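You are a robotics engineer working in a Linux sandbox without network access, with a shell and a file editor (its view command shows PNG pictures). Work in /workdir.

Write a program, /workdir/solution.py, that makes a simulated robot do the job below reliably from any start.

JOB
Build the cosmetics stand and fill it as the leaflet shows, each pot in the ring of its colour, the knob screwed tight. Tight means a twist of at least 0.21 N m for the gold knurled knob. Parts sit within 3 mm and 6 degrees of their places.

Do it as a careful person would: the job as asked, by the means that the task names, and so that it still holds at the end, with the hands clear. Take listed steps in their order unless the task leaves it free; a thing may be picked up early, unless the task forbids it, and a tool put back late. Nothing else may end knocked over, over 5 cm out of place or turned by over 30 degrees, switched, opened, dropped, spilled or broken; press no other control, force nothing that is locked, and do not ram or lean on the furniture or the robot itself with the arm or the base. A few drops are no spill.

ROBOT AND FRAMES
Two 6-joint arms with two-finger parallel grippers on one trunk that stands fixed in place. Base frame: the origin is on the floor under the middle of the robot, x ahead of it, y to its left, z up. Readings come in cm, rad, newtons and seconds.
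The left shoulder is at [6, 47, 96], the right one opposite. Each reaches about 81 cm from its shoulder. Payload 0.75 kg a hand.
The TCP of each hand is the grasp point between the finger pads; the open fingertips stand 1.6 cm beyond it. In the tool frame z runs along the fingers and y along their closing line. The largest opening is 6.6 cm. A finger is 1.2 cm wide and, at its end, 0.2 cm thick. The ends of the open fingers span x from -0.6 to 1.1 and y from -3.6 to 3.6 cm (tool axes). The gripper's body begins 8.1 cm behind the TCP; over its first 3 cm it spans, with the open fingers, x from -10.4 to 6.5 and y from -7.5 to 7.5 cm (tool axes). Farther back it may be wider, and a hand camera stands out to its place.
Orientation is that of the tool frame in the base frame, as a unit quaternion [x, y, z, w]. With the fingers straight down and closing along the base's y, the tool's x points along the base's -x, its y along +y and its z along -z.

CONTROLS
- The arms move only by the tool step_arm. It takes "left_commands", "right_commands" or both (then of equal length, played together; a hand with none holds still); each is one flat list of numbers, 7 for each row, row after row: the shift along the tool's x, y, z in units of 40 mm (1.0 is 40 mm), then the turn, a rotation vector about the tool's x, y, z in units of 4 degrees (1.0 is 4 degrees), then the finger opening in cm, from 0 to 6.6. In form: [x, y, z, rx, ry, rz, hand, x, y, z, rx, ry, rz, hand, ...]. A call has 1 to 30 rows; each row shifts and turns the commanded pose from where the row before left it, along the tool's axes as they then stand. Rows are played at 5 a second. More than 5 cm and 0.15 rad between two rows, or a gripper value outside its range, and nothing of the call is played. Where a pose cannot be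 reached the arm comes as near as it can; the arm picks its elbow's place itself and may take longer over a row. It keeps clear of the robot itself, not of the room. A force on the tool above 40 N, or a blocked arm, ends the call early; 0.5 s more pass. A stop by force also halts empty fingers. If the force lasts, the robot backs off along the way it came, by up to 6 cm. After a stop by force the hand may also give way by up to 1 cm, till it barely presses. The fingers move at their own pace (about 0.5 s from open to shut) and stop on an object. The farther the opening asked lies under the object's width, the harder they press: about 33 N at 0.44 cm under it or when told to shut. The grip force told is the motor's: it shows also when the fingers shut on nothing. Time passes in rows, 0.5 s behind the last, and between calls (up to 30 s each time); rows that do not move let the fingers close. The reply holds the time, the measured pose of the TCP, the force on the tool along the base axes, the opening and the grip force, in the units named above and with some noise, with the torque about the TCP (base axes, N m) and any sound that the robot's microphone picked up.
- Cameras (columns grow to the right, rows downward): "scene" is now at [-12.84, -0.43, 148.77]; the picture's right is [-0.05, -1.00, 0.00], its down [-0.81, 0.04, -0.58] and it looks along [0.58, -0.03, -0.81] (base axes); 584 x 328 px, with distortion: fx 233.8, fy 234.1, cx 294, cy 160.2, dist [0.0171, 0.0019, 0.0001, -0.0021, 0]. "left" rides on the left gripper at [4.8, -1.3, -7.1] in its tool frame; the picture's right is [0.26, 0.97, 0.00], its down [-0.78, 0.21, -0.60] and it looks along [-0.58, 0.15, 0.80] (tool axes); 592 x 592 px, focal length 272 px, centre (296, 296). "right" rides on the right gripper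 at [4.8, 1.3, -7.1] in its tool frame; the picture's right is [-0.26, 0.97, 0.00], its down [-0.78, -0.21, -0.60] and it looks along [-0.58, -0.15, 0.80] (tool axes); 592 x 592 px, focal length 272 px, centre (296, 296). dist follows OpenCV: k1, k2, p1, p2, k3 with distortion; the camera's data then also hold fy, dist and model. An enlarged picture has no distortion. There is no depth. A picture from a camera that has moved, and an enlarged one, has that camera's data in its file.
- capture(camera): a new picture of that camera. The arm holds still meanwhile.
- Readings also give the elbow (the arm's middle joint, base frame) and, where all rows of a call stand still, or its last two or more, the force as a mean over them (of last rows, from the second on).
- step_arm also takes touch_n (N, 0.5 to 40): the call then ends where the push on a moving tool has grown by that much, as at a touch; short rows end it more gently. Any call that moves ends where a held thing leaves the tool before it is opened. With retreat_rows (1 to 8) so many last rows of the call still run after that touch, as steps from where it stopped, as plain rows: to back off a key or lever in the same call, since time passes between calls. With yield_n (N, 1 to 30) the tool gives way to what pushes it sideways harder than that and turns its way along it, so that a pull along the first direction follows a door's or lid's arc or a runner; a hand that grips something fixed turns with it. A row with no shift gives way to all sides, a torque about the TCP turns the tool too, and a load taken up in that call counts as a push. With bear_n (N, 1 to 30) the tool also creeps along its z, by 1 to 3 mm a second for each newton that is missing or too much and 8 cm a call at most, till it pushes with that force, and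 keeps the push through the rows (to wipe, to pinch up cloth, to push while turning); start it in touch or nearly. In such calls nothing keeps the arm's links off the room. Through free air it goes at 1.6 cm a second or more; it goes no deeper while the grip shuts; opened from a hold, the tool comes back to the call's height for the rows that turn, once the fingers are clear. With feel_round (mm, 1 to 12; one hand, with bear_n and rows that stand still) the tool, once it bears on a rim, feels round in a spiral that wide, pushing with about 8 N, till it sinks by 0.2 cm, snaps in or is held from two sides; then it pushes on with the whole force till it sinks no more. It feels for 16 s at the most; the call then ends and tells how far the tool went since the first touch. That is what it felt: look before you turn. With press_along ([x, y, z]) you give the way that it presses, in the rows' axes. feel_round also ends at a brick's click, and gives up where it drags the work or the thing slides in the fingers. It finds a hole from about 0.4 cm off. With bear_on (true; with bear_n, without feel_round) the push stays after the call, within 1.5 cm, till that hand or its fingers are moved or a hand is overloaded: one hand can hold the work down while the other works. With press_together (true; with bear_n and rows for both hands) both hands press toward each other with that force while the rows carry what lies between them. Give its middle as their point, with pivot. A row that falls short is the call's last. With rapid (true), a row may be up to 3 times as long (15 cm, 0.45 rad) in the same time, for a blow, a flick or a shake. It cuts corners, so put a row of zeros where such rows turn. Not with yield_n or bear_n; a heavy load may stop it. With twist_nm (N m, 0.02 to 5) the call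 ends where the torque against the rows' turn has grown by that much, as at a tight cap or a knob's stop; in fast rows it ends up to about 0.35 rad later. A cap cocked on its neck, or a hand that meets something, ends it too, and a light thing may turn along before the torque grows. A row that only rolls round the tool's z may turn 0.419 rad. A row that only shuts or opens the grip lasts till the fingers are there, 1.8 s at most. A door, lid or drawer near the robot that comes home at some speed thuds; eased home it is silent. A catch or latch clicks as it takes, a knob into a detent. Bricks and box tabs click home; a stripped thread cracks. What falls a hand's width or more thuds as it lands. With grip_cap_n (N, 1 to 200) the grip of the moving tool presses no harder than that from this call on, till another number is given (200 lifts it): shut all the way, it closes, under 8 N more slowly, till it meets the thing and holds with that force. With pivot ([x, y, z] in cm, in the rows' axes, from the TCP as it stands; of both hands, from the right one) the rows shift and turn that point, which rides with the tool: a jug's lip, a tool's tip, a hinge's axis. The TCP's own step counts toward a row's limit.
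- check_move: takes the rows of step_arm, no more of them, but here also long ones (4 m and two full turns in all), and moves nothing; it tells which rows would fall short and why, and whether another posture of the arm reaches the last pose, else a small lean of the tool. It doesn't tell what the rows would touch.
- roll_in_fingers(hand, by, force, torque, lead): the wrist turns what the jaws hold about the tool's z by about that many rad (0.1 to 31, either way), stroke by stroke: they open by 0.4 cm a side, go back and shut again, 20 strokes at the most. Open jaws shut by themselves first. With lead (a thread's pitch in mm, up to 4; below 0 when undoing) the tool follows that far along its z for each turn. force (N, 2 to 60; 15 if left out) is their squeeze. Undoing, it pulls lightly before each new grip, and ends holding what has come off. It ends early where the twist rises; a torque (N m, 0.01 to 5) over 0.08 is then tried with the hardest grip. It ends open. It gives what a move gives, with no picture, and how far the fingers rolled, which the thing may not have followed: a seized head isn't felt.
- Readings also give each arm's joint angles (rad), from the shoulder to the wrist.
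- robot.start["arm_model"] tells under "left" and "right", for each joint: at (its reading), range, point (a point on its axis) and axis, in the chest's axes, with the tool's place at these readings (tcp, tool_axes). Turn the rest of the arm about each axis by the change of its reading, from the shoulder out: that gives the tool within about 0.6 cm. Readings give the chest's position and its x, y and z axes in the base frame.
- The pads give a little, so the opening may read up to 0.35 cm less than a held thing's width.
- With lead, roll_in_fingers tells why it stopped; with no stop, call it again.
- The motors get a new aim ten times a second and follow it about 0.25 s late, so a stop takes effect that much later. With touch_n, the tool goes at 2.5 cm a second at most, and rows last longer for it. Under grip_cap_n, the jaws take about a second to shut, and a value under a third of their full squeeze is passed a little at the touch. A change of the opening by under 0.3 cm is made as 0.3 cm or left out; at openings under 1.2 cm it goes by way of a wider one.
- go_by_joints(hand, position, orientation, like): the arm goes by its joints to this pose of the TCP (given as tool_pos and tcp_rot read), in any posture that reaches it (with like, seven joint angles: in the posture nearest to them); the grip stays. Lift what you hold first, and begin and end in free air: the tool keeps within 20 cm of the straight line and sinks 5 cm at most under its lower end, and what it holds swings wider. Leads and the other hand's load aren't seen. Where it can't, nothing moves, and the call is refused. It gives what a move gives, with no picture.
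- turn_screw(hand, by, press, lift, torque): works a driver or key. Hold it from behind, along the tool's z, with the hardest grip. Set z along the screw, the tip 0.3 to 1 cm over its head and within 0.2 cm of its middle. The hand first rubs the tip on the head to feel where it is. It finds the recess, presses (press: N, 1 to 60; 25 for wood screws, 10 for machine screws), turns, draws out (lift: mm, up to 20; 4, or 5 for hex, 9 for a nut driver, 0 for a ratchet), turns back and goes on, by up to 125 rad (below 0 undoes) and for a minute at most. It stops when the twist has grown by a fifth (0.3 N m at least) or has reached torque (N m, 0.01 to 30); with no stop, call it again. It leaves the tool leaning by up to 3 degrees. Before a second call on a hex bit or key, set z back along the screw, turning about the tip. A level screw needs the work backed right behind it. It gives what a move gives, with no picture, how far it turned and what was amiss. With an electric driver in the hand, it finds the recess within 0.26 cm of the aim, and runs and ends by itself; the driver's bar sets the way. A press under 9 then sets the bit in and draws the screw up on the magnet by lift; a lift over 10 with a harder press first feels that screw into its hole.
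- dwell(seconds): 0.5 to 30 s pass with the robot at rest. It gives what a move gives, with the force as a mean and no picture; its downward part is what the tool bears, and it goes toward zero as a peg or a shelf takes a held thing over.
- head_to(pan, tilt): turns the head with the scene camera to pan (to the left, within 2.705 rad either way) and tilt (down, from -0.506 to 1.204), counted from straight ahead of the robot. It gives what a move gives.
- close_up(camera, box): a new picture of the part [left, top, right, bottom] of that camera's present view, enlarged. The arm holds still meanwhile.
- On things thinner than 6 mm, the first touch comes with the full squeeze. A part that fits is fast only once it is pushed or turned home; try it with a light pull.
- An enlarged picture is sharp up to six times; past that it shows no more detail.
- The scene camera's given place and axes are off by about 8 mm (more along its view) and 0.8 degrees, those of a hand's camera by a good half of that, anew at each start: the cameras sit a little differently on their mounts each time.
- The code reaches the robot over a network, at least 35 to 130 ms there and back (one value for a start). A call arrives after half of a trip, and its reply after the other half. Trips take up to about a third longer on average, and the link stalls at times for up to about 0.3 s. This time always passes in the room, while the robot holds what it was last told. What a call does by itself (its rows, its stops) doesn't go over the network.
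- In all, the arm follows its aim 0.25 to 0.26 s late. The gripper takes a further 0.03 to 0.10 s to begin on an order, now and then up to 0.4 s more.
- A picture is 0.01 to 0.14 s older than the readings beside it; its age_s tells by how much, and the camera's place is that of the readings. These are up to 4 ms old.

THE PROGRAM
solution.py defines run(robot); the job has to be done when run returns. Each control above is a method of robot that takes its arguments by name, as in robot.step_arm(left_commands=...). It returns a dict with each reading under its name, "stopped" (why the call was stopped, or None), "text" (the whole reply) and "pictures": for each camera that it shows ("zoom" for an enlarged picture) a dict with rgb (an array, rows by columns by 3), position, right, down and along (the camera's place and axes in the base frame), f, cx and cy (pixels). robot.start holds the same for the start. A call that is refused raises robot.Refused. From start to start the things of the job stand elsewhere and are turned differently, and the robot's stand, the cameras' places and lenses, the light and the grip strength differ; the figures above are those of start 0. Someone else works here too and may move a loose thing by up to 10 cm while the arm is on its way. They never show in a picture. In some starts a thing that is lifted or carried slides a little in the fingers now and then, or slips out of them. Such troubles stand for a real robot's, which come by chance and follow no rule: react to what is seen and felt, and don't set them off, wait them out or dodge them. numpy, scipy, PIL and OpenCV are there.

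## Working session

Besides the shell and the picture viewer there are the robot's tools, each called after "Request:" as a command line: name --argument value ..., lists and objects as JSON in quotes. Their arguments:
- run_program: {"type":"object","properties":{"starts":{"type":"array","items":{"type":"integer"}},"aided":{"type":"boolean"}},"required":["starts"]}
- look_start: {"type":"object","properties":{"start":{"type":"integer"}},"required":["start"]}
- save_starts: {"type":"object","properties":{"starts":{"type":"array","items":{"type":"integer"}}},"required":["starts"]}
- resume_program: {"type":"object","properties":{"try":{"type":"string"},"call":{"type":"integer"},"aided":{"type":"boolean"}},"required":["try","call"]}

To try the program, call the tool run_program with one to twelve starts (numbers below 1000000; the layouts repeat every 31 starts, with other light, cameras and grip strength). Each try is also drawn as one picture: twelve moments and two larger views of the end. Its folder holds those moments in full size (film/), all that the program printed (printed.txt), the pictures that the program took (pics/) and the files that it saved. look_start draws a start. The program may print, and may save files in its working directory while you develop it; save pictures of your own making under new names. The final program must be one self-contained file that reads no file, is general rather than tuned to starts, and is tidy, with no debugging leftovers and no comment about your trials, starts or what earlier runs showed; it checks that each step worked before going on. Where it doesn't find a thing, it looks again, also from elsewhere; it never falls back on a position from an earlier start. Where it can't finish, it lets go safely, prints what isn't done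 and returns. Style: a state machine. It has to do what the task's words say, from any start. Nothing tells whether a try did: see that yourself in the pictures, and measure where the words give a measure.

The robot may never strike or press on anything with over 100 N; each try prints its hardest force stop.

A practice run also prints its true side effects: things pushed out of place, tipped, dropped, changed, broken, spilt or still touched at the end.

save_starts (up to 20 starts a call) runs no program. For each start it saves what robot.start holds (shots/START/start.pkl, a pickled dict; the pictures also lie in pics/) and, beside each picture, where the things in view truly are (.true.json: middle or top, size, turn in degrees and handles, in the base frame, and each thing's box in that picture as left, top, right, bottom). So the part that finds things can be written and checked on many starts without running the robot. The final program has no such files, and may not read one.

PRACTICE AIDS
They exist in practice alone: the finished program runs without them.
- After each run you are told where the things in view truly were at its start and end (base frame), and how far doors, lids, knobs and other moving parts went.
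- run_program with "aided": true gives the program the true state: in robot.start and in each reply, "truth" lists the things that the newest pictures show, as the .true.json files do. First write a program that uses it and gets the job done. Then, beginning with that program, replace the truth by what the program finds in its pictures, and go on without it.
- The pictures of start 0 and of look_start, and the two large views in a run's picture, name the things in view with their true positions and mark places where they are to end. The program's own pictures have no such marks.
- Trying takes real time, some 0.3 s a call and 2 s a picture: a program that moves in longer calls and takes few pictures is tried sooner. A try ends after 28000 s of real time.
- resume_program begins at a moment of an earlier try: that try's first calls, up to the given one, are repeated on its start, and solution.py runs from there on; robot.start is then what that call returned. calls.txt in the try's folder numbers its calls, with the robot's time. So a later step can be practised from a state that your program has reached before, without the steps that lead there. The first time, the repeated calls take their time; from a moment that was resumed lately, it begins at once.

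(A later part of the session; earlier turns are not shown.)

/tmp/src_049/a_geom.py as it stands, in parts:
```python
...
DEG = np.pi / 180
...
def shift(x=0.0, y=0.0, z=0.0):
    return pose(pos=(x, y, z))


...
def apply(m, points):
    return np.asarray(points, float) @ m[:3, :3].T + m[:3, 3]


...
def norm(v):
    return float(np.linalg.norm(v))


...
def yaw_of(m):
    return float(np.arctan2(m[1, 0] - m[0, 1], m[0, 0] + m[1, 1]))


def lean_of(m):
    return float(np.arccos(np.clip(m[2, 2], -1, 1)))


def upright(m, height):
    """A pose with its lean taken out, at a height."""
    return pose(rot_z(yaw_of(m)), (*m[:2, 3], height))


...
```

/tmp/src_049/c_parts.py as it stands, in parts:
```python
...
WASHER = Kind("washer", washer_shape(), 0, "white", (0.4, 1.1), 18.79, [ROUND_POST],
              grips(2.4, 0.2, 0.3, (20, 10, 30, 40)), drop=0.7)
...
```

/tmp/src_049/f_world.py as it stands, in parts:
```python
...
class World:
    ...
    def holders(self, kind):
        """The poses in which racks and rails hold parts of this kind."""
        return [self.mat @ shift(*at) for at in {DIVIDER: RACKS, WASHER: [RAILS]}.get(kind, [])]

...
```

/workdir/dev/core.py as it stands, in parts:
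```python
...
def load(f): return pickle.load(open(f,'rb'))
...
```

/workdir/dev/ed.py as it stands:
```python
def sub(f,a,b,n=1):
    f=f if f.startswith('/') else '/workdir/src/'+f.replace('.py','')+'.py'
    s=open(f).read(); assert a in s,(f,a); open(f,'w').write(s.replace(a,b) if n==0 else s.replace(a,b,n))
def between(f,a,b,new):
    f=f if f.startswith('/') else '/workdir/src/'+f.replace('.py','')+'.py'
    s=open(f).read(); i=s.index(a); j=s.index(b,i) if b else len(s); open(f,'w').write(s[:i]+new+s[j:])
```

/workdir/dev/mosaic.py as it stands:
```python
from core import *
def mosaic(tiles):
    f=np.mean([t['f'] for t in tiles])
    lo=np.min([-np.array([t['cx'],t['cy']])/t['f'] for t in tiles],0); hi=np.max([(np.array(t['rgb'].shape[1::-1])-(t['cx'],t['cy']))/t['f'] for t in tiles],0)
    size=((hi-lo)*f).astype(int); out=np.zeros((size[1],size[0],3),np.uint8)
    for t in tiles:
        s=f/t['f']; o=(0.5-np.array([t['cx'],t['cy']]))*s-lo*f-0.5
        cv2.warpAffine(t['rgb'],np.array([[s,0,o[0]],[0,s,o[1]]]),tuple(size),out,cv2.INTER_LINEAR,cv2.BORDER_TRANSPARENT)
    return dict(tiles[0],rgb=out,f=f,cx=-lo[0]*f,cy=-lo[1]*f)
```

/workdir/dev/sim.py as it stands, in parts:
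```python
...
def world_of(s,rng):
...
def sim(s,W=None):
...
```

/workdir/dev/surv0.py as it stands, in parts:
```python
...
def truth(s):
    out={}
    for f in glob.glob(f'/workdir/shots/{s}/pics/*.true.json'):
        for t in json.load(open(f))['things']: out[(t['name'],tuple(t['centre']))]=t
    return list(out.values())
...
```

```bash
cd /workdir && cat src/e_arm.py
```

```text
# ------------------------------------------------------------------ arms

class Trouble(Exception):
    """A step did not work as planned."""


class Linkage:
    """Kinematics and bulk of one arm; joint angles are counted alike on both sides."""

    UPPER, CRANK, FORE, HAND = np.hypot(30, 6), np.arctan2(6, 30), 30.0, 19.97
    REACH = 59.0
    LOW = np.array([-2.0, -1.60, 0.15, -2.6, 0.25, -2.9])
    HIGH = np.array([2.0, 1.20, 2.80, 2.6, 2.05, 2.9])

    def __init__(self, hand, chest):
        self.hand, self.base = hand, shift(*np.add(chest, (6, 47 * hand, 0)))
        self.finger = np.array([(x, r + 0.05 * (FINGERTIP - z), z, r)
                                for z in (1.45, 1.0, 0.4, -0.3, -1.1, -2.0, -3.0, -4.2, -5.5, -7.0)
                                for r in [np.interp(z, (-4, 1.6), (1.05, 0.13))]
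                                for half in [np.interp(z, (-6, -5, 1.6), (2.0, 2.7, 0.6)) - r]
                                for x in np.linspace(-half, half, 4 if z > -2.5 else 3)])
        self.palm = np.array([(x, y, -9.3, 1.7) for x in (-1.2, 1.2) for y in np.linspace(-6.2, 6.2, 7)]
                             + [(-1.4, y, -12.0, 3.1) for y in (-1.5, 1.5)]
                             + [(x, y, -12.3, 2.6) for x in (-5.5, -7.5, -9.5) for y in (-1, 1)]
                             + [(3.5, -1.4 * hand, -9.0, 1.5), (5.4, -1.45 * hand, -7.9, 1.8), (0, 0, -16, 3.8)])

    def chain(self, q):
        """The tool's pose, and the places of wrist and elbow."""
        waist = self.base[:3, :3] @ rot_z(q[0])
        elbow = self.base[:3, 3] + waist @ rot_y(q[1] + self.CRANK)[:, 2] * self.UPPER
        fore = waist @ rot_y(q[1] + q[2])
        wrist = elbow + fore[:, 2] * self.FORE
        rot = fore @ rot_z(q[3]) @ rot_y(q[4]) @ rot_z(q[5])
        return pose(rot, wrist + rot[:, 2] * self.HAND), wrist, elbow

    def tool(self, q):
        return self.chain(q)[0]

    def wrist(self, tools):
        """The wrist's place, counted from the shoulder."""
        return (tools[..., :3, 3] - tools[..., :3, 2] * self.HAND - self.base[:3, 3]) @ self.base[:3, :3]

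    def posture(self, tools):
        """The joint angles for each tool pose, with the wrist bent forward."""
        w = self.wrist(tools)
        span = np.linalg.norm(w, axis=-1)
        waist = np.arctan2(w[..., 1], w[..., 0])
        bend = np.arccos(np.clip((span ** 2 - self.UPPER ** 2 - self.FORE ** 2) / (2 * self.UPPER * self.FORE), -1, 1))
        upper = np.arccos(w[..., 2] / span) - np.arctan2(self.FORE * np.sin(bend), self.UPPER + self.FORE * np.cos(bend))
        cw, sw, cp, sp = np.cos(waist), np.sin(waist), np.cos(upper + bend), np.sin(upper + bend)
        fore = np.stack([np.stack(axis, -1) for axis in
                         ((cw * cp, sw * cp, -sp), (-sw, cw, 0 * sw), (cw * sp, sw * sp, cp))], -2)
        r = fore @ self.base[:3, :3].T @ tools[..., :3, :3]
        return np.stack([waist, upper - self.CRANK, bend + self.CRANK, np.arctan2(r[..., 1, 2], r[..., 0, 2]),
                         np.arccos(np.clip(r[..., 2, 2], -1, 1)), np.arctan2(r[..., 2, 1], -r[..., 2, 0])], -1)

    def arc(self, start, end, share):
        """A tool pose on the way between two, with the wrist on a smooth curve round the waist's axis."""
        (xa, ya, za), (xb, yb, zb) = self.wrist(start), self.wrist(end)
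        flat, rot = complex(xa, ya) ** (1 - share) * complex(xb, yb) ** share, blend(start, end, share)[:3, :3]
        return pose(rot, apply(self.base, (flat.real, flat.imag, za + share * (zb - za))) + rot[:, 2] * self.HAND)

    def reaches(self, tools, spare=0.0):
        q = self.posture(tools)
        within = ((q > self.LOW + 0.1 * spare) & (q < self.HIGH - 0.1 * spare)).all(-1)
        return within & (np.linalg.norm(self.wrist(tools), axis=-1) < self.REACH - spare)

    def fingers(self, opening):
        """Balls (middle and radius) that fill the fingers, in the tool's frame."""
        one = self.finger + (0, opening / 2, 0, 0)
        return np.r_[one, one * (1, -1, 1, 1)]

    def bulk(self, q, opening, load=()):
        """Balls that fill the forearm, the gripper and its load, in the base frame."""
        tool, wrist, elbow = self.chain(q)
        hand = np.r_[self.fingers(opening), self.palm, np.reshape(load, (-1, 4))]
        fore = np.c_[np.linspace(wrist, elbow, 6), np.full(6, 4.3)]
        return np.r_[np.c_[apply(tool, hand[:, :3]), hand[:, 3]], fore]


class Arm(Linkage):
    """One arm with its gripper and camera. Poses are true ones; `read` is the arm as its motors tell it."""

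    OPEN, EMPTY = 6.6, 0.15
    SAG = np.array([0, 0.015, 0.010, 0, 0, 0])
    BACK_OFF = np.array([0.009, 0.032, 0.018, 0, 0, 0])
    STROKE = 2.7          # how far the last joint turns either way
    SLACK = 1.0           # how far the command has to rise before a hand that came down follows
    WAIST_PLAY = 0.004    # how far the waist's command has to turn back before the waist follows

    def __init__(self, robot, side, chest):
        super().__init__(1 if side == "left" else -1, chest)
        self.robot, self.side, self.read = robot, side, Linkage(self.hand, chest)
        self.offsets, self.mount_error, self.mount, self.lens = np.zeros(6), np.eye(4), None, None
        self.take_readings(robot.start)
        self.aim, self.opening, self.waist_way = self.read_pose, self.OPEN, 1
        self.park = self.posture(pose(rot_y(np.pi), (24, 39 * self.hand, 109)))

    def take_readings(self, reply):
        turn, place, self.width, torque = (reply[f"{self.side}_{name}"]
                                           for name in ("tcp_rot", "tool_pos", "gripper_width", "wrist_torque"))
        self.read_pose = pose(Rotation.from_quat(turn).as_matrix(), place)
        self.twist = -self.read_pose[:3, 2] @ torque

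    def find_mount(self):
        """Notes where the readings put the camera on the resting hand."""
        self.call("dwell", seconds=1.0)
        before = self.read_pose
        self.lens = self.robot.capture(camera=self.side)["pictures"][self.side]
        self.call("dwell", seconds=0.5)
        self.mount = inverse(blend(before, self.read_pose, 0.5)) @ camera_pose(self.lens)

    @property
    def joints(self):
        return self.read.posture(self.read_pose) + self.offsets

    @property
    def pose(self):
        return self.tool(self.joints)

    def aim_for(self, true):
        """The command for a true pose, if the joints give way as they do now."""
        return self.read.tool(self.posture(true) - self.joints + self.read.posture(self.aim))

    def as_read(self, move):
        return self.read_pose[:3, :3] @ self.pose[:3, :3].T @ move

    def screen(self):
        """The fingers, as they hide things from the hand's own camera."""
        return Shape(self.fingers(self.width)), self.pose

    def look(self, points=None, margin=0.0):
        """A view of the hand's camera: the whole picture, or enlarged round some points."""
        box = None
        if points is not None:
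            local = apply(inverse(self.pose @ self.mount_error @ self.mount), points)
            depth = np.maximum(local[:, 2:], 2.0)
            pixels = self.lens["f"] * local[:, :2] / depth + (self.lens["cx"], self.lens["cy"])
            whole = self.lens["rgb"].shape[0]
            size = max(np.ptp(pixels, axis=0).max() + 2 * margin * self.lens["f"] / depth.min(), whole / 4)
            if size < 0.85 * whole:
                corner = ((pixels.min(0) + pixels.max(0) - size) / 2).clip(0, whole - size - 0.1)
                box = np.r_[corner, corner + size].round(1).tolist()
        if box:
            view = View(self.robot.close_up(camera=self.side, box=box)["pictures"]["zoom"])
        else:
            view = View(self.robot.capture(camera=self.side)["pictures"][self.side])
        self.read_pose = view.pose @ inverse(self.mount)
        view.pose = self.pose @ self.mount_error @ self.mount
        return view

    def call(self, control, **arguments):
        try:
            reply = getattr(self.robot, control)(**arguments)
        except self.robot.Refused as refusal:
            self.aim = self.read_pose
            raise Trouble(f"the {self.side} arm refused a move: {refusal}")
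        self.take_readings(reply)
        return reply

    def play(self, aims, **options):
        """Steps the command through these poses, one row each."""
        for first in range(0, len(aims), 30):
            rows = []
            for aim in aims[first:first + 30]:
                step = inverse(self.aim) @ aim
                move, turn = (step[:3, 3] / 4).round(3), (vector_of(step[:3, :3]) / (4 * DEG)).round(3)
                self.aim = self.aim @ pose(rot_of(turn * 4 * DEG), move * 4)
                rows += [*move.tolist(), *turn.tolist(), float(self.opening)]
            reply = self.call("step_arm", **{f"{self.side}_commands": rows}, **options)
            if reply["stopped"]:
                self.aim = self.read_pose
                raise Trouble(f"the {self.side} arm stopped: {reply['stopped']}")

    @staticmethod
    def paced(path, shift_step, turn_step):
        """Poses along a path (a function of the share of the way), at most these steps apart, easing in and out."""
        shares = np.linspace(0, 1, 25)
        poses = [path(share) for share in shares]
        steps = np.array([step_between(a, b, a[:3, 3]) for a, b in zip(poses, poses[1:])])
        sizes = np.maximum(np.linalg.norm(steps[:, :3], axis=1) / shift_step, np.linalg.norm(steps[:, 3:], axis=1) / turn_step)
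        way = np.r_[0, np.cumsum(sizes + 1e-6)]
        speeds = np.ones(int(way[-1]) + (3 if way[-1] > 2 else 1))
        if len(speeds) > 3:
            speeds[[0, 1, -2, -1]] = 0.3, 0.7, 0.7, 0.3
        return [path(share) for share in np.interp(np.cumsum(speeds) / speeds.sum() * way[-1], way, shares)]

    def renew_aim(self):
        """Gives a free hand its pose as a new command, if it has come to rest far off the one that was reckoned."""
        distance, angle = apart(self.aim, self.read_pose)
        if distance > 1.8 or angle > 2.5 * DEG:
            with suppress(Trouble):
                self.swing(self.read.posture(self.read_pose) - self.SAG)

    def travel(self, postures):
        """Goes through these postures, with all joints moving evenly between them."""
        self.renew_aim()
        aims, here = [], self.read.posture(self.aim)
        for q in postures:
            there = q - self.offsets - self.SAG
            aims += self.paced(lambda share: self.read.tool(here + share * (there - here)), 4.4, 0.13)
            here = there
        self.play(aims)
        if norm(self.pose[:3, 3] - self.tool(postures[-1])[:3, 3]) > 4:
            self.aim = self.read_pose
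            raise Trouble(f"the {self.side} arm fell short")

    def glide(self, *moves, step=1.5, **options):
        """Shifts the tool along straight lines."""
        aims = [self.aim]
        for move in map(self.as_read, moves):
            start = aims[-1]
            aims += self.paced(lambda share: shift(*move * share) @ start, step, 1.0)
        self.play(aims[1:], **options)

    def sidle(self, aside, down, step):
        """Shifts the tool down and a little aside; where the waist has to turn back, its play is taken up."""
        around = np.cross(UP, (self.pose - self.base)[:3, 3])
        if self.waist_way * aside @ unit(around) < -0.04:
            self.waist_way = -self.waist_way
            aside = aside + around * self.waist_way * self.WAIST_PLAY
        self.glide(aside - UP * down, step=step)

    def draw(self, move, step=1.0):
        """Shifts the tool by at least about this much, however far its command lies the other way."""
        way, goal = unit(move), self.pose[:3, 3] + move
        for _ in range(5):
            short = (goal - self.pose[:3, 3]) @ way
            if short > 0.3:
                self.glide(way * (short + 0.6 * self.SLACK), step=step)

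    def steer(self, target, step):
        """Moves and turns the tool along an arc to a pose."""
        start = self.pose
        self.play(self.paced(lambda share: self.aim_for(self.arc(start, target, share)), step, 0.05 * step))
        if apart(self.pose, target)[1] > 12 * DEG:
            self.aim = self.read_pose
            raise Trouble(f"the {self.side} arm fell short")

    def settle(self, frame, target, play, onward=-UP, rounds=6):
        """Brings a frame that rides with the tool to a target pose, and tells whether it is within the play.

        The joints stick, so each try comes from the same side, the one from which the tool is to go onward.
        """
        self.renew_aim()
        tool = target @ inverse(frame)
        turns_back = self.posture(shift(*onward) @ tool) - self.posture(tool) < (-0.001, -np.inf, -0.003, 0, 0, 0)
        back_off = np.where(turns_back, -self.BACK_OFF, self.BACK_OFF)
        self.waist_way = np.sign(back_off[0])
        for done in range(rounds + 1):
            here = self.pose @ frame
            miss = step_between(here, target, here[:3, 3])
            square = norm(miss[3:]) < 0.6 * DEG or done > 2
            near = norm(miss[:3] @ target[:3, :3] / play) < 1
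            if done == rounds or done and square and near:
                return near
            if square:
                aim = shift(*self.as_read(miss[:3]) * (0.75 if done > 1 else 1)) @ self.aim
            else:
                aim = self.aim_for(tool)
            q = self.read.posture(aim)
            back = shift(*self.read.chain(q - back_off)[1] - self.read.chain(q)[1]) @ aim
            start = self.aim
            away = self.paced(lambda share: blend(start, back, share), 2.0, 0.08)
            self.play([*(away if len(away) > 1 else [blend(start, back, 0.5), back]), blend(back, aim, 0.5), aim, aim])

    def tries(self, aims, **options):
        """Plays rows that may well end early, and tells whether they run to their end."""
        try:
            self.play(aims, **options)
        except Trouble:
            return False
        if "bear_n" in options:
            self.aim = self.read_pose
        return True

    def feel(self, width, force):
        """Presses what the hand holds down, and feels round for a hole in a spiral of this width in mm."""
        self.tries([self.aim] * 2, bear_n=force, feel_round=width, press_along=(-self.pose[2, :3]).round(3).tolist())

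    def roll(self, angle, pace=0.41, **options):
        """Turns the last joint to an angle, and tells whether it gets there."""
        turn = angle - self.read.posture(self.aim)[5]
        return self.tries([self.aim @ spin(a) for a in np.linspace(0, turn, int(abs(turn) / pace) + 2)[1:]], **options)

    def grip(self, opening, **options):
        self.opening = opening
        self.play([self.aim], **options)

    def swing(self, q):
        """Goes by the joints to a posture."""
        aim = self.read.tool(q)
        signs = np.array([-self.hand, 1, 1, -self.hand, 1, -self.hand])
        reply = self.call("go_by_joints", hand=self.side, position=aim[:3, 3].tolist(),
                          orientation=Rotation.from_matrix(aim[:3, :3]).as_quat().tolist(),
                          like=np.insert(q * signs, 2, 0).tolist())
        self.aim = self.read_pose if reply["stopped"] else aim
        if reply["stopped"]:
            raise Trouble(f"the {self.side} arm stopped: {reply['stopped']}")

    def stow(self):
        """Goes to the parking posture without knowing the room: folded close when it starts on the outer side."""
        q = self.joints
        if q[0] * self.hand > -0.1:
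            folded = np.array([q[0], -0.87, 1.9, 0, 1.95, np.pi / 2 * self.hand])
            self.swing(folded)
            self.swing(np.r_[self.park[0], folded[1:]])
        elif self.pose[2, 3] < self.tool(self.park)[2, 3] - 3:
            self.swing(np.minimum(q + (0, -0.22, 0, 0, 0.22, 0), self.HIGH))
        self.swing(self.park)


class Head:
    """The scene camera, which stays turned to the table."""

    def __init__(self, robot, pan):
        self.robot, self.correction = robot, np.eye(4)
        robot.head_to(pan=pan, tilt=0.9)
        self.whole = View(robot.capture(camera="scene")["pictures"]["scene"])

    def look(self, points, columns=1, rows=1):
        """A view round some points, stitched from enlarged pictures."""
        pixels = self.whole.project(apply(inverse(self.correction), points))[0]
        low, high = pixels.min(0).clip(0, self.whole.size - 20), pixels.max(0).clip(20, self.whole.size)
        tile, tiles = (high - low) / (columns, rows), []
        for at in np.ndindex(columns, rows):
            box = np.r_[(low + tile * at - 3).clip(0), np.minimum(low + tile * at + tile + 3, self.whole.size)]
            tiles.append(self.robot.close_up(camera="scene", box=box.tolist())["pictures"]["zoom"])
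        view = View(stitched(tiles))
        view.pose = self.correction @ view.pose
        return view
```

```bash
cd /workdir && cat dev/sim.py dev/mkdb.py dev/q40.py dev/q30.py dev/q39.py; cat dev/vf.py
```

```text
"""offline planner test on the true layouts"""
from surv0 import *
import os
def world_of(s,rng):
    flip=s//100*np.pi/2; s%=100
    T=truth(s); W=World()
    def named(n): 
        out=[]
        for t in T:
            if (t['name'].endswith(n) or n=='tray' and n in t['name']) and all(norm(np.subtract(t['centre'],o['centre']))>.5 for o in out): out.append(t)
        return out
    dv=sorted(named('divider'),key=lambda t:-t['centre'][1]); a=(dv[0]['yaw']*DEG+np.pi/2)%np.pi-np.pi/2
    a=bearing(np.subtract(dv[0]['centre'],dv[-1]['centre']))-np.pi/2
    W.mat=pose(rot_z(a),np.r_[dv[0]['centre'][:2],75]-rot_z(a)@RACKS[0])
    f=named('foot')[0]; W.foot.pose=pose(rot_z(f['yaw']*DEG),(*f['centre'][:2],75))
    W.rings=dict(zip([p.colour for p in POTS],rng.permutation(4)))
    for kind in dict.fromkeys(t.kind for t in W.parts):
        ths=[t for t in W.parts if t.kind is kind]; tr=named(kind.name)
        for k,th in enumerate(ths):
            if kind is DIVIDER: th.pose=W.holders(kind)[k]; continue
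            if k<len(tr):
                t=tr[k]; c=np.array(t['centre'])
                if t['tilt']>60: rot=rot_z(t['yaw']*DEG+flip)@rot_y(t['tilt']*DEG)
                elif t['tilt']>2: rot=rot_of(np.cross(UP,W.off_mat(c)[1])*t['tilt']*DEG)@rot_z(t['yaw']*DEG)
                else: rot=rot_z(t['yaw']*DEG)
                th.pose=pose(rot,c-rot[:,2]*kind.height/2)
            elif kind is WASHER: th.pose=W.holders(kind)[0]
            else:
                at={DISH:(-11,35,0),KNOB:(-13,10,0),TRAY:(12,33,0),COLUMN:(-12,-11,0),SPACER:(2,-12,0)}.get(kind,(0,-35,0))
                th.pose=W.mat@shift(*at)
                while W.crowded(kind,th.pose) and False: th.pose=shift(y=1)@th.pose
    return W
class FakeArm(Arm):
    joints=None
def arms_of(s):
    rd=load(f'/workdir/shots/{s%100}/start.pkl'); R=type('R',(),dict(start=rd)); A=[FakeArm(R,side,rd['chest position']) for side in('left','right')]
    for a in A: a.joints=a.park
    return A
def describe(m):
    g=m.pick.grip; t=round(180-lean_of(g.tool)/DEG)
    if m.thing.kind is FOOT:
        return '%s%s%d(%.0f,%.0f %+.0f)'%('PUSH' if g in PUSHES else 'HAUL',m.pick.arm.side[0],t,*m.put.place[:2,3],wrap(yaw_of(m.put.place)-yaw_of(m.pick.place))/DEG)
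    return '%s%s:%s%d/%.1f'%('' if m.onto_stand else 'ASIDE-',m.thing.kind.name[:3],m.pick.arm.side[0],t,m.cost)
def go(W,A,arm,tool,opening):
    r=Planner(W,A).route(arm,arm.joints,arm.posture(tool),opening)
    if not r: raise Trouble('no way')
def sim(s,W=None):
    rng=np.random.default_rng(s); seed=s//1000; W=W or world_of(s%1000,rng); A=arms_of(s%1000); out=[]; t0=time.time(); tr=0
    if seed:
        for a in A: a.base=nudged(a.base,rng.normal(size=6)*[.6,.6,.3,.003,.003,.003],a.base[:3,3])
        d=shift(*rng.normal(size=2)*1.0); W.mat=d@W.mat
        for t in W.parts+[W.foot]: t.pose=d@t.pose
    meddle=set(rng.integers(0,20,2)) if seed else ()
    while W.due() and len(out)<45:
        ready=[t for t in W.due() if t.pose is not None]
        if not ready: out.append('UNKNOWN '+W.due()[0].kind.name); break
        if len(out) in meddle:
            th=ready[rng.integers(len(ready))]
            for _ in range(30 if th.kind not in (DIVIDER,WASHER) else 0):
                p=shift(*rot_z(rng.uniform(0,7))[:2,0]*rng.uniform(3,10))@th.pose; old=th.pose; th.pose=None
                ok=norm((p-W.foot.pose)[:2,3])>FOOT.radius+th.kind.radius+1 and np.linalg.norm((W.clutter()-p[:3,3])[:,:2],axis=1).min()>th.kind.radius+1 and W.off_mat(p[:3,3])[0]<-th.kind.radius and W.off_mat(old[:3,3])[0]<0 and lean_of(p)<.1
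                th.pose=p if ok else old
                if ok: break
        t=time.time(); m=Planner(W,A).next_move(ready); t=time.time()-t
        if not m:
            import vf; vf._P(open('/tmp/stuck_%d.pk'%s,'wb')).dump(dict(world=W,bases=[a.base for a in A]))
        if not m: out.append('STUCK '+str([(t.kind.name,t.pose[:3,3].round(0).tolist(),round(lean_of(t.pose)/DEG)) for t in ready])); break
        out.append(describe(m)+('[%.0fs]'%t if t>4 else '')); arm=m.pick.arm; th=m.thing; t=time.time()
        try:
            if th is W.foot: W.foot.pose=shift(*rng.normal(size=2)*.4*(seed>0))@m.put.place@inverse(m.pick.place)@W.foot.pose@spin(rng.normal()*.06*(seed>0))
            else:
                th.pose=shift(z=-th.kind.drop*m.onto_stand)@m.put.place
                if m.onto_stand: th.seat=min(W.seats(th.kind),key=lambda x:apart(W.foot.pose@x,m.put.place)[0])
            arm.joints=arm.posture(shift(*m.put.back)@m.put.tool); go(W,A,arm,arm.tool(arm.park),m.put.opening)
        except Trouble as e:
            out.append('TROUBLE '+str(e)); break
        tr+=time.time()-t
    print(s,'%.0fs'%(time.time()-t0),len(out),' '.join(out if os.environ.get('V') else [o for o in out if o[:5] in('STUCK','TROUB','UNKNO')]),flush=True)
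    return W
if __name__=='__main__':
    for s in sys.argv[1:]: sim(int(s))
"""true-frame places of dish and knob for each layout, from runs (via the mat) -> db.pk"""
import vf,sys,os,glob,re,pickle
from core import *
db={}
for d in sorted(glob.glob('/workdir/runs/0*_start*')):
    s=int(re.search(r'start(\d+)',d).group(1))%31
    fs=sorted(glob.glob(d+'/snap/*_CHOOSE.pk'))
    if not fs or int(os.path.basename(fs[0])[:4])>140: continue
    try: W=vf.loadsnap(fs[0])['world']
    except Exception: continue
    e=db.setdefault(s,{})
    for t in W.parts:
        if t.kind.name in('dish','knob','tray','spacer','column') and t.pose is not None:
            l=inverse(W.mat)@t.pose
            if l[0,3]<19: e[t.kind.name]=l
pickle.dump(db,open('db.pk','wb'))
import sim
for s in range(31):
    W=sim.world_of(s,np.random.default_rng(0)); e=db.get(s,{})
    print(s,W.mat[:2,3].round(0),*['%s %s%s'%(k,e[k][:2,3].round(0),'L' if lean_of(e[k])>1 else '') for k in ('dish','knob') if k in e],'maxx %.0f'%max(apply(inverse(W.mat),t.pose[:3,3])[0] for t in W.parts if abs(apply(inverse(W.mat),t.pose[:3,3])[1]+3)<33))
from core import *
import sim
W=sim.world_of(0,np.random.default_rng(0)); A=sim.arms_of(0)
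for t in W.parts: t.pose=None
W.foot.pose=shift(40,-30,75); W.mat=shift(62,5,75)
for kind in dict.fromkeys(t.kind for t in W.parts):
    th=[t for t in W.parts if t.kind is kind][0]; o=''
    if kind in POTS[1:]: continue
    for r in np.arange(60,82,1.0):
        th.pose=shift(6+r*np.cos(.75),47-r*np.sin(.75),75.7 if kind is WASHER else 75)@spin(-.75 if kind is DIVIDER else 0); P=Planner(W,A)
        o+='#' if any(P.pick(A[0],th,g) for g in kind.grips) else '.'
    th.pose=None; print('%-10s'%kind.name,o,59+o.rfind('#')+1)
import vf,sim,sys,os,glob,re
from core import *
def first_stuck(r):
    L=open(vf.rundir(r)+'/trace.txt').read().split('\n'); k=[i for i,l in enumerate(L) if 'no way to move' in l][0]
    return vf.rundir(r)+'/snap/%04d_CHOOSE.pk'%int(L[k-1].split()[1][1:])
if __name__=='__main__':
  for r in sys.argv[1:]:
    f=first_stuck(r); print(f)
    j=vf.loadsnap(f); W=j['world']; A=j['arms']
    print('foot',W.foot.pose[:3,3].round(1),'mat',W.mat[:3,3].round(1),[a.base[:3,3].round(1) for a in A])
    w=W.due()[0]; print(w.kind.name,w.pose[:3,3].round(1),lean_of(w.pose)/DEG,yaw_of(w.pose)/DEG)
    P=Planner(W,A)
    for g in w.kind.grips[:7]:
        print(round(180-lean_of(g.tool)/DEG),[(a.side[0],*[v and round(v.cost,1) for v in (P.pick(a,w,g),P.put(a,w,g,W.seats(w.kind)[0]))]) for a in A])
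    print('spots',[s.round(1) for s in P.stand_spots()],P.distances(np.array(P.stand_spots())).round(0))
import vf,sim,sys,os
from core import *
os.environ['V']='1'
for n in (1024,2021):
    d=vf._U(open('/tmp/stuck_%d.pk'%n,'rb')).load(); W=d['world']; vars(W).setdefault('platform',np.eye(4))
    A=sim.arms_of(n%1000)
    for a,b in zip(A,d['bases']): a.base=b
    keep=sim.arms_of; sim.arms_of=lambda s:A
    sim.sim(n%1000,W); sim.arms_of=keep
j=vf.loadsnap('/workdir/runs/047_start42/snap/0953_CHOOSE.pk'); sim.arms_of=lambda s:[setattr(a,'__class__',sim.FakeArm) or setattr(a,'joints',a.park) or a for a in j['arms']]
j['world'].due()[0].pose[:2,3]+=(5,6)
sim.sim(11,j['world'])
"""vf.py RUN fit numbers... -> v/a.png overlays ('raw' flag: no overlay)"""
import sys,os,glob; sys.path.insert(0,'/workdir/dev')
import core; from core import *
exec(open('/workdir/dev/hooks.py').read().split('_log=open')[0])
def rundir(r): return glob.glob('/workdir/runs/%s*'%r)[0]
def loadfit(r,n):
    d=_U(open(rundir(r)+'/fits/%03d.pk'%n,'rb')).load(); vs=[]
    for png,f,c,P,tool in d['views']:
        v=view_of(cv2.imdecode(png,1),f,c,P); v.tool=tool; vs.append(v)
    d['views']=vs; d['screen']=(Shape(Linkage(1 if d['side']=='left' else -1,(0,0,96)).fingers(d['width'])),vs[0].tool); return d
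def loadsnap(f):
    u=_U(open(f,'rb')); u.robot=None; d=u.load(); vars(d['world']).setdefault('platform',np.eye(4)); return d
import json
def loadpic(f):
    j=json.load(open(f[:-4]+'.json')); j['rgb']=cv2.imread(f)[...,::-1].copy(); return j
def overviews(r):
    fs=sorted(glob.glob(rundir(r)+'/pics/*_zoom.png'),key=lambda f:int(os.path.basename(f).split('_')[0])); out=[]; cur=[]
    for f in fs:
        j=json.load(open(f[:-4]+'.json'))
        if j['position'][2]>140:
            cur.append(f)
            if len(cur)==6: out.append(cur); cur=[]
    return out
def overview(fs,corr):
    v=View(stitched([loadpic(f) for f in fs])); v.pose=corr@v.pose; return v
if __name__=='__main__':
    ims=[]; args=sys.argv[2:]; raw='raw' in args; last='z' in args; g=[float(a[1:]) for a in args if a[0]=='g']
    for n in map(int,[a for a in args if a.isdigit()]):
        d=loadfit(sys.argv[1],n)
        for v in d['views'][-1:] if last else d['views']:
            im=(255*(v.rgb/255.)**(g[0] if g else .6)).astype(np.uint8)
            if not raw: im=overlay(v,[(s,d['pose']@m) for s,m in d['bodies']],d['others']+[d['screen']],7,im=im)
            ims.append(label(im,'%d %s %.2f'%(n,d['name'],d['match'] or 0)))
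    sheet(ims,'/workdir/v/a.png',3 if len(ims)>4 or len(ims)==3 else 2,w=520 if len(ims)>4 else None)
```

```bash
cd /workdir/dev && cat surv0.py | head -30; cat core.py; python3 - <<'E'
import pickle,sys
from core import *
import sim
db=pickle.load(open('db.pk','rb'))
for s in range(31):
    W=sim.world_of(s,np.random.default_rng(0)); e=db.get(s,{})
    T=sim.truth(s)
    names=[t['name'] for t in T]
    print(s,W.mat[:2,3].round(0),round(yaw_of(W.mat)/DEG),*['%s%s%s%s'%(k[:4],e[k][:2,3].round(0).astype(int).tolist(),'L' if lean_of(e[k])>1 else '','' if any(k in n for n in names) else '*') for k in ('dish','knob','column','tray','spacer') if k in e])
E
```

```text
import sys,json,time; sys.path.insert(0,'/workdir/dev')
from mosaic import *
def truth(s):
    out={}
    for f in glob.glob(f'/workdir/shots/{s}/pics/*.true.json'):
        for t in json.load(open(f))['things']: out[(t['name'],tuple(t['centre']))]=t
    return list(out.values())
import glob
S=(2,8,9,10,15,17,19)
def scene(s):
    """mosaic view corrected by the true foot"""
    v=View(mosaic(load(f'/workdir/runs/012_start{s}/survey.pk')['tiles']))
    t=[t for t in truth(s) if 'foot' in t['name']][0]; G=pose(rot_z(t['yaw']*DEG),(*t['centre'][:2],75))
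    fit=Fitter([v],[(foot_shape(),np.eye(4))],middle=(0,0,1)).find(G,spread(1.5,1.0,1.0,2),5)
    v.pose=G@inverse(fit.pose)@v.pose
    return v,G,fit
import glob as _g
for _f in sorted(_g.glob('/workdir/src/*.py')):
    exec(compile(open(_f).read(),_f,'exec'),globals())
import pickle
def load(f): return pickle.load(open(f,'rb'))
def overlay(view,bodies,others=(),spacing=4,col=(255,0,255),im=None,scale=1):
    if im is None:
        im=(255*(view.rgb/255.)**0.8).astype(np.uint8)
        if scale!=1: im=cv2.resize(im,None,fx=scale,fy=scale,interpolation=cv2.INTER_CUBIC)
    p,t=visible_edges(view,bodies,others,spacing)
    if len(p):
        for u in view.project(p)[0]:
            u=(u+0.5)*scale-0.5
            cv2.circle(im,(int(u[0]*16),int(u[1]*16)),12,col,-1,cv2.LINE_AA,4)
    return im
def sheet(ims,f,cols=3,w=None):
    if w: ims=[cv2.resize(i,(w,int(i.shape[0]*w/i.shape[1])),interpolation=cv2.INTER_AREA) for i in ims]
    H=max(i.shape[0] for i in ims); W=max(i.shape[1] for i in ims)
    M=np.zeros(((len(ims)+cols-1)//cols*H,min(cols,len(ims))*W,3),np.uint8)
    for k,i in enumerate(ims): M[k//cols*H:k//cols*H+i.shape[0],k%cols*W:k%cols*W+i.shape[1]]=i
    cv2.imwrite(f,M[...,::-1])
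def label(im,t):
    cv2.putText(im,t,(4,16),0,0.55,(0,0,0),3); cv2.putText(im,t,(4,16),0,0.55,(255,255,0),1); return im
def view_of(rgb,f,centre,P):
    return View(dict(rgb=rgb,f=f,cx=centre[0]+.5,cy=centre[1]+.5,right=P[:3,0],down=P[:3,1],along=P[:3,2],position=P[:3,3]))
np.set_printoptions(suppress=True,linewidth=170)
0 [51.  1.] 0 dish[-11, 36]* knob[-14, 10]* colu[-18, -12] tray[13, 33] spac[2, -13]
1 [46. 11.] 0 dish[-10, 35]* knob[-10, 12]* colu[-12, -6] tray[14, 36] spac[0, 27]
2 [46.  6.] 0 dish[-9, 30]* knob[4, 13]* colu[-19, 24] tray[10, 36] spac[-6, 12]
3 [36.  6.] 0 dish[-7, 40]* knob[-14, 8]* colu[-13, -1] tray[12, 36] spac[3, 14]
4 [46.  6.] 0 dish[-9, 30]* knob[15, -2]* colu[10, 20] tray[8, 34] spac[-17, 5]
5 [51.  1.] 0 dish[-16, 37]* knob[-14, 24]* colu[-9, -14] tray[8, 33] spac[-20, 11]
6 [46.  6.] 0 dish[-6, 34]* knob[-19, 5]* colu[-14, 18] tray[14, 35] spac[8, 23]
7 [41.  1.] 0 dish[-14, 29]* knob[11, 22]* colu[-18, 15] tray[15, 36] spac[-3, 23]
8 [56.  6.] 0 dish[-2, 40]* knob[-18, 9]* colu[-18, -8] tray[16, 32] spac[-17, 18]
9 [42. 12.] 0 dish[-12, 39]* knob[8, 19]* colu[-14, 16] tray[9, 33] spac[-14, -3]
10 [56.  6.] 0 dish[-1, 29]* knob[-14, -10]* colu[-19, 3] tray[16, 33] spac[-14, 10]
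11 [51.  1.] 0 dish[-9, 34]* knob[-6, 16]* colu[9, 23] tray[9, 37] spac[2, 23]
12 [46.  1.] 0 dish[-13, 34]* knob[15, 1]* colu[-7, 17] tray[8, 33] spac[9, -12]
13 [52. 12.] 0 dish[-13, 34]* knob[-19, 22]* tray[16, 32] spac[11, -12]
14 [47.  2.] -1 dish[-15, 36]* knob[-8, 20]* colu[-14, -2] tray[13, 31] spac[5, 18]
15 [41.  7.] -1 dish[-15, 37]* knob[10, 19]* colu[-18, 0] tray[8, 32] spac[13, 12]
16 [46.  1.] 0 dish[-9, 30]* knob[-20, 21]* colu[-15, 1] tray[10, 35] spac[11, 16]
17 [51.  1.] 0 dish[-14, 33]* knob[-18, 1]* colu[0, 21] tray[7, 35] spac[14, 14]
18 [50.  7.] 2 dish[-13, 36]* knob[15, -4]* colu[1, 23] tray[9, 36] spac[14, 22]
19 [46. 11.] 0 dish[-11, 34]* knob[-13, -8]* colu[-13, 15] tray[11, 34] spac[-19, 17]
20 [51. 11.] 0 dish[-9, 40]* knob[-4, 24]* colu[-13, 17] tray[7, 30] spac[-12, 7]
21 [41.  1.] 0 dish[-8, 40]* knob[6, 19]* colu[-7, 0] tray[9, 37] spac[-2, 12]
22 [43.  6.] 0 dish[-16, 32]* knob[4, 16]* colu[-12, 18] tray[5, 34] spac[-7, 13]
23 [43.  1.] 0 dish[-8, 40]* colu[-11, 19] tray[11, 34] spac[-19, 11]
24 [46. 16.] 0 dish[-15, 37]* knob[-15, 0]* colu[-10, -11] tray[10, 36] spac[4, 19]
25 [44.  2.] 0 dish[-16, 37]* knob[11, -2]* colu[-11, 22] tray[7, 30] spac[-20, 17]
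26 [41.  1.] 0 dish[-10, 36]* knob[-13, 10]* colu[-14, -2] tray[10, 33] spac[-7, 19]
27 [46.  1.] 0 dish[-5, 40]* knob[-14, 3]* colu[13, 18] tray[13, 33] spac[-20, 24]
28 [46.  1.] 0 dish[-12, 34]* knob[-19, 10]* colu[-14, -10] tray[14, 35] spac[-12, 3]
29 [46.  1.] 0 dish[-8, 34]* knob[-14, -2]* colu[-19, -15] tray[11, 36] spac[-22, 24]L
30 [46. 11.] 0 dish[-15, 30]* knob[7, 19]* colu[-13, 9] tray[16, 33] spac[11, 12]
```

```bash
cd /workdir/dev && python3 - <<'E'
from ed import *
sub('sim.py',"""            elif kind is WASHER: th.pose=W.holders(kind)[0]
""","""            elif kind is WASHER: th.pose=W.holders(kind)[0]
            elif kind.name in DB.get(s,{}): th.pose=W.mat@DB[s][kind.name]
""") if False else None
s=open('sim.py').read()
s=s.replace("""            elif kind is WASHER: th.pose=W.holders(kind)[0]
""","""            elif kind is WASHER: th.pose=W.holders(kind)[0]
            elif kind.name in DB.get(s,{}):
                l=DB[s][kind.name]; th.pose=W.mat@(l if lean_of(l)>.06 else upright(l,0 if l[2,3]>-.5 else -1))
""").replace("def world_of(","DB=pickle.load(open('/workdir/dev/db.pk','rb')); DB[10]['knob']=shift(-9.5,17.5,0); DB[13]['column']=shift(14.3,2.6,0)\ndef world_of(",1)
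open('sim.py','w').write(s)
E
python3 - <<'E'
from core import *
import sim
rows=[]
for s in range(31):
    W=sim.world_of(s,np.random.default_rng(0))
    for t in W.parts+[W.foot]:
        c=apply(t.pose,t.kind.middle); d=[norm(c[:2]-(6,y)) for y in (47,-47)]
        rows.append((min(d),s,t.kind.name,c.round(0),lean_of(t.pose)>1))
for r in sorted(rows,key=lambda r:-r[0])[:28]: print('%.1f'%r[0],*r[1:])
print([ (t['name'],t['centre'],t.get('yaw')) for t in sim.truth(13) if 'column' in t['name']])
E
grep -i -E "column|knob" /workdir/runs/049_start44/*.txt | head -8; ls /workdir/runs/049_start44
```

```text
73.4 13 spacer [63. -0. 78.] False
73.2 18 knob [65.  4. 76.] False
71.3 12 knob [61.  2. 76.] False
70.1 8 divider [65. -9. 78.] False
70.1 10 divider [65. -9. 78.] False
69.9 13 divider [60. -3. 78.] False
69.8 4 knob [61.  4. 76.] False
68.9 20 divider [60. -4. 78.] False
68.4 13 column [66. 14. 78.] False
68.0 8 divider [ 65. -13.  78.] False
68.0 10 divider [ 65. -13.  78.] False
67.4 13 divider [60. -7. 78.] False
67.3 24 divider [55.  1. 78.] False
67.2 17 spacer [65. 15. 78.] False
67.2 10 tray [73. 39. 75.] False
67.0 25 knob [54. -1. 76.] False
67.0 8 tray [72. 38. 75.] False
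66.5 20 divider [60. -8. 78.] False
66.3 8 foot [58.  6. 76.] False
66.3 10 foot [58.  6. 76.] False
66.1 18 divider [59. -8. 78.] False
66.1 8 divider [ 65. -17.  78.] False
66.1 10 divider [ 65. -17.  78.] False
65.9 0 foot [53.  1. 76.] False
65.9 11 foot [53.  1. 76.] False
65.7 24 divider [55. -3. 78.] False
65.7 17 foot [53. -1. 76.] False
65.2 13 divider [ 60. -11.  78.] False
[('grooved cream column', [66.1, 14.4, 78.5], -4.0)]
/workdir/runs/049_start44/printed.txt:choose: there is no way to move the column
/workdir/runs/049_start44/printed.txt:choose: there is no way to move the column
/workdir/runs/049_start44/printed.txt:choose: there is no way to move the column
/workdir/runs/049_start44/printed.txt:choose: there is no way to move the column
/workdir/runs/049_start44/printed.txt:choose: there is no way to move the column
/workdir/runs/049_start44/printed.txt:choose: there is no way to move the column
/workdir/runs/049_start44/printed.txt:choose: there is no way to move the column
/workdir/runs/049_start44/printed.txt:choose: there is no way to move the column
calls.txt
film
film.png
fits
pics
printed.txt
snap
solution.py
trace.txt
```

```bash
cd /workdir/dev && python3 - <<'E'
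from core import *
rd=load('/workdir/shots/0/start.pkl')
m=rd['arm_model']['left']
for j in m['joints'] if 'joints' in m else []: print(j)
print(m.keys())
E
cat hooks.py; cat /workdir/src/g_cal.py
```

```text
dict_keys(['at', 'range', 'point', 'axis', 'slides', 'tcp', 'tool_axes'])


# ---- dev hooks: tracing, snapshots, resume
import pickle, os, time, sys
_T0=time.time()
class Proxy:
    def __init__(s,robot,n=0): s.r=robot; s.n=n; s.start=robot.start; s.Refused=robot.Refused; s.last=dict(robot.start); s.last.setdefault('time',-1)
    def __getattr__(s,k):
        def f(**a):
            s.n+=1; r=getattr(s.r,k)(**a); s.last=r if 'time' in r else s.last; return r
        return f
_KINDS=[FOOT]+[k for st in LEAFLET for k in st]
def _key(o):
    for i,k in enumerate(_KINDS):
        if o is k: return ('kind',i)
        if o is k.shape: return ('shape',i)
        if type(o) is Grip and o in PUSHES: return ('push',PUSHES.index(o))
        if type(o) is Grip:
            for j,g in enumerate(k.grips):
                if o is g: return ('grip',i,j)
class _P(pickle.Pickler):
    def persistent_id(s,o):
        if type(o) is Proxy: return ('robot',)
        if type(o) in (Kind,Shape,Grip): return _key(o)
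        if isinstance(o,type) and o.__module__==Job.__module__: return ('cls',o.__name__)
class _U(pickle.Unpickler):
    def persistent_load(s,p):
        if p[0]=='robot': return s.robot
        if p[0]=='cls': return globals()[p[1]]
        if p[0]=='push': return PUSHES[p[1]]
        k=_KINDS[p[1]]
        return k if p[0]=='kind' else k.shape if p[0]=='shape' else k.grips[min(p[2],len(k.grips)-1)]
_log=open('trace.txt','w') if os.getcwd().startswith('/workdir/runs') else None
def T(*a):
    if _log: print(*a,file=_log,flush=True)
def _r(x,n=2): return np.round(np.asarray(x,float),n).tolist()
def _desc(m):
    t=round(180-lean_of(m.pick.grip.tool)/DEG)
    if m.thing.kind is FOOT: return 'HAUL %s%d to (%.0f,%.0f) %+.0f'%(m.pick.arm.side[0],t,*m.put.place[:2,3],wrap(yaw_of(m.put.place)-yaw_of(m.pick.place))/DEG)
    return '%s%s %s%d cost %.1f from %s lean %d'%('' if m.onto_stand else 'ASIDE ',m.thing.kind.name,m.pick.arm.side[0],t,m.cost,_r(m.pick.place[:3,3],1),lean_of(m.pick.place)/DEG)
_n=[0]
def _wrap_fit(name):
    orig=getattr(Job,name)
    def f(self,arm,views,*a,**k):
        th=a[0] if name=='sight' else self.world.foot; before=a[1] if name=='sight' else th.pose
        bodies=[(th.kind.shape,np.eye(4))] if name=='sight' else self.world.stand()
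        others=(self.world.screens([th]) if name=='sight' else [(t.kind.shape,t.pose) for t in self.world.loose if t.pose is not None])+[arm.screen()]
        fit=None
        try:
            fit=orig(self,arm,views,*a,**k); return fit
        finally:
            _n[0]+=1; P=fit.pose if fit else before; st=step_between(before,P,apply(before,th.kind.middle))
            T('   fit%03d'%_n[0],th.kind.name,'m%.2f n%d'%(fit.match,fit.count) if fit else 'FAILED','moved',_r(st[:3]),_r(st[3:]/DEG,1),'doubt mm',_r(fit.doubt[:3]*10) if fit else '')
            os.makedirs('fits',exist_ok=True)
            with open('fits/%03d.pk'%_n[0],'wb') as o:
                _P(o).dump(dict(views=[(cv2.imencode('.png',v.rgb)[1],v.f,v.centre,v.pose,arm.pose) for v in views],name=th.kind.name,bodies=bodies,others=others[:-1] and [(s,p) for s,p in others if _key(s)],width=arm.width,side=arm.side,before=before,pose=P,match=fit and fit.match))
    setattr(Job,name,f)
_wrap_fit('sight'); _wrap_fit('sight_stand')
_settle=Arm.settle
def settle(self,frame,target,play,*a,**k):
    n=self.robot.n; r=_settle(self,frame,target,play,*a,**k); m=inverse(target)@self.pose@frame
    T('   settle',r,'rounds',self.robot.n-n,'miss',_r(m[:3,3]),_r(vector_of(m[:3,:3])/DEG,1)); return r
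Arm.settle=settle
_job=[None]
_glide=Arm.glide
def glide(self,*m,**k):
    a=self.pose; _glide(self,*m,**k); j=_job[0]; ex=''
    if j.hold is not None and j.move.onto_stand:
        d=inverse(j.goal())@j.held; ex='rel goal %s %s'%(_r(d[:3,3]),_r(vector_of(d[:3,:3])/DEG,1))
    T('   glide c%d'%self.robot.n,_r(sum(m)),'got',_r((self.pose-a)[:3,3]),'F',_r(self.robot.last[self.side+'_wrist_force'],0),'w',self.width,ex)
Arm.glide=glide
_swing=Arm.swing
def swing(self,q):
    a=self.pose; m=apart(self.aim,self.read_pose); t=self.robot.last['time']
    try: _swing(self,q)
    finally: T('   swing c%d'%self.robot.n,'off %.1f cm %.1f deg'%(m[0],m[1]/DEG),'got',_r((self.pose-a)[:3,3]),'dt %.1f'%(self.robot.last['time']-t))
Arm.swing=swing
_steer=Arm.steer
def steer(self,t,**k):
    a=self.joints
    try: _steer(self,t,**k)
    finally: T('   steer c%d'%self.robot.n,'miss',_r((self.pose-t)[:3,3]),_r(vector_of((inverse(t)@self.pose)[:3,:3])/DEG,1),'dq',_r(self.joints-a,3),'F',_r(self.robot.last[self.side+'_wrist_force'],0))
Arm.steer=steer
_feel=Arm.feel
def feel(self,*a):
    try: _feel(self,*a)
    finally:
        j=_job[0]; d=inverse(j.goal())@j.held; t=self.robot.last['text']
        T('   feel c%d t%.0f'%(self.robot.n,self.robot.last['time']),'rel goal %s %s'%(_r(d[:3,3]),_r(vector_of(d[:3,:3])/DEG,1)),'F',_r(self.robot.last[self.side+'_wrist_force'],0),t.split('time:')[0].replace(chr(10),' ')[:400],'|',t.split(chr(10))[-1][:300])
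Arm.feel=feel
_roll=Arm.roll
def roll(self,a,*p,**k):
    r=_roll(self,a,*p,**k); j=_job[0]
    T('   roll c%d t%.0f'%(self.robot.n,self.robot.last['time']),_r(a),k,r,'q',_r(self.joints[5]),'twist',_r(self.twist),'F',_r(self.robot.last[self.side+'_wrist_force'],0),'h',_r(j.height()) if j.hold is not None else '',self.robot.last['stopped'] or '', *[v for k,v in self.robot.last.items() if 'sound' in k or 'hear' in k]); return r
Arm.roll=roll
_grip=Arm.grip
def grip(self,o,**k):
    a=self.pose; _grip(self,o,**k); T('   grip',o,'->',self.width,self.robot.last[self.side+'_grip_force'],'tool moved',_r((self.pose-a)[:3,3]))
Arm.grip=grip
def _wrap_state(st):
    name=st.name.lower(); orig=getattr(Job,name)
    def f(self):
        if self._depth: return orig(self)
        os.makedirs('snap',exist_ok=True)
        with open('snap/%04d_%s.pk'%(self.robot.n,st.name),'wb') as o:
            hw=self.head and self.head.whole
            if hw: hw._gaps=None; hw.tone=hw.slope=hw.facing=None
            _P(o).dump(dict(vars(self)))
        T('%s c%d t%.0f real%.0f'%(st.name,self.robot.n,self.robot.last['time'],time.time()-_T0),_desc(self.move) if name in('pick','haul','push') else '')
        if OPT.get('stop') and OPT['stop'](self,st): return None
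        self._depth=1
        try: return orig(self)
        except Trouble as e:
            T('  TROUBLE',e); raise
        finally: self._depth=0
    setattr(Job,name,f)
Job._depth=0
for _s in State: _wrap_state(_s)
OPT={}
if os.path.exists('/workdir/dev/opt.py'): exec(open('/workdir/dev/opt.py').read())
def run(robot):
    px=Proxy(robot)
    if robot.start.get('time',9)>0.5:
        f=OPT['resume']; px.n=int(os.path.basename(f)[:4]); u=_U(open(f,'rb')); u.robot=px; d=u.load()
        job=Job.__new__(Job); vars(job).update(dict(calibrated=True,failed=None,setbacks=0,guide=0,attempts=0)); vars(job).update(d); vars(job.world).setdefault('platform',np.eye(4)); job._depth=0; _job[0]=job
        for t in job.world.parts+[job.world.foot]: vars(t).setdefault('failures',Counter())
        for a in job.arms: vars(a).setdefault('waist_way',1)
        T('resumed',f,'time',px.last['time'])
        for a in job.arms: a.take_readings(robot.start) if a.side+'_tool_pos' in robot.start else None
        if OPT.get('patch'): OPT['patch'](job)
        job.run(State[OPT.get('state') or os.path.basename(f)[5:-3]])
    else:
        job=_job[0]=Job(px); job.run()
    T('END c%d t%.0f real%.0f'%(px.n,px.last['time'],time.time()-_T0))


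# ------------------------------------------------------------------ calibration

class Calibration:
    """Finds from views of the stand's foot how an arm differs from its readings.

    The unknowns are the offsets of the six joints, the seat of the camera and the seat of the shoulder.
    """

    SPREAD = np.r_[np.array([1.5, 1, 1, 3, 3, 3]) * DEG, [0.5] * 3, [0.5 * DEG] * 3, [1.0] * 3, [0.7 * DEG] * 3]
    NOISE = np.r_[[0.02] * 3, [0.05 * DEG] * 3]
    MIDDLE = UP * 2

    def __init__(self, arm, foot):
        self.arm, self.foot, self.sightings, self.errors = arm, foot, [], np.zeros(18)

    def camera(self, read_joints, errors):
        tool = nudged(self.arm.read.tool(read_joints + errors[:6]), errors[12:], self.arm.read.base[:3, 3])
        return tool @ pose(rot_of(errors[9:12]), errors[6:9]) @ self.arm.mount

    def viewpoints(self, is_free, count):
        """Free postures whose views of the foot together tell the most."""
        arm, rng, middle, options = self.arm, np.random.default_rng(0), apply(self.foot, self.MIDDLE), []
        for _ in range(8000):
            ray = -rot_z(rng.uniform(0, 2 * np.pi)) @ rot_y(rng.uniform(0.1, 1.0))[:, 2]
            turn = turn_onto(UP, ray) @ rot_z(rng.uniform(0, 2 * np.pi)) @ rot_y(rng.uniform(0, 0.4))
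            camera = pose(turn @ rot_z(rng.uniform(0, 2 * np.pi)), middle - ray * rng.uniform(27, 44))
            tool = camera @ inverse(arm.mount)
            q = arm.posture(tool)
            if arm.reaches(tool, 2.0) and np.abs(q[[3, 5]]).max() < 2 and is_free(q):
                effects = np.array([step_between(camera, self.camera(q, e / 100), middle) * 100 / self.NOISE
                                    for e in np.diag(self.SPREAD)])
                options.append((q, effects @ effects.T))
            if len(options) == 120:
                break
        known, chosen = np.eye(18), []
        while options and len(chosen) < count:
            q, gain = options.pop(np.argmax([np.linalg.slogdet(known + gain)[1] for _, gain in options]))
            known = known + gain
            chosen.append(q)
        return chosen

    def misses(self, errors):
        return np.array([step_between(self.foot, self.camera(q, errors) @ seen, apply(self.foot, self.MIDDLE))
                         for q, seen in self.sightings]) / self.NOISE

    def add(self, view, foot):
        """Takes in the foot's pose as the arm's latest view gave it, and puts the arm right."""
        self.sightings.append((self.arm.read.posture(self.arm.read_pose), inverse(view.pose) @ foot))
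        self.errors = errors = least_squares(lambda e: np.r_[self.misses(e).ravel(), e / self.SPREAD], self.errors,
                                             x_scale=self.SPREAD, loss="soft_l1", f_scale=1.5).x
        self.arm.offsets, self.arm.mount_error = errors[:6], pose(rot_of(errors[9:12]), errors[6:9])
        self.arm.base = nudged(self.arm.read.base, errors[12:], self.arm.read.base[:3, 3])

    def agreeing(self):
        """The number of views that the result explains."""
        return int((np.abs(self.misses(self.errors)).max(1) < 6).sum()) if self.sightings else 0
```

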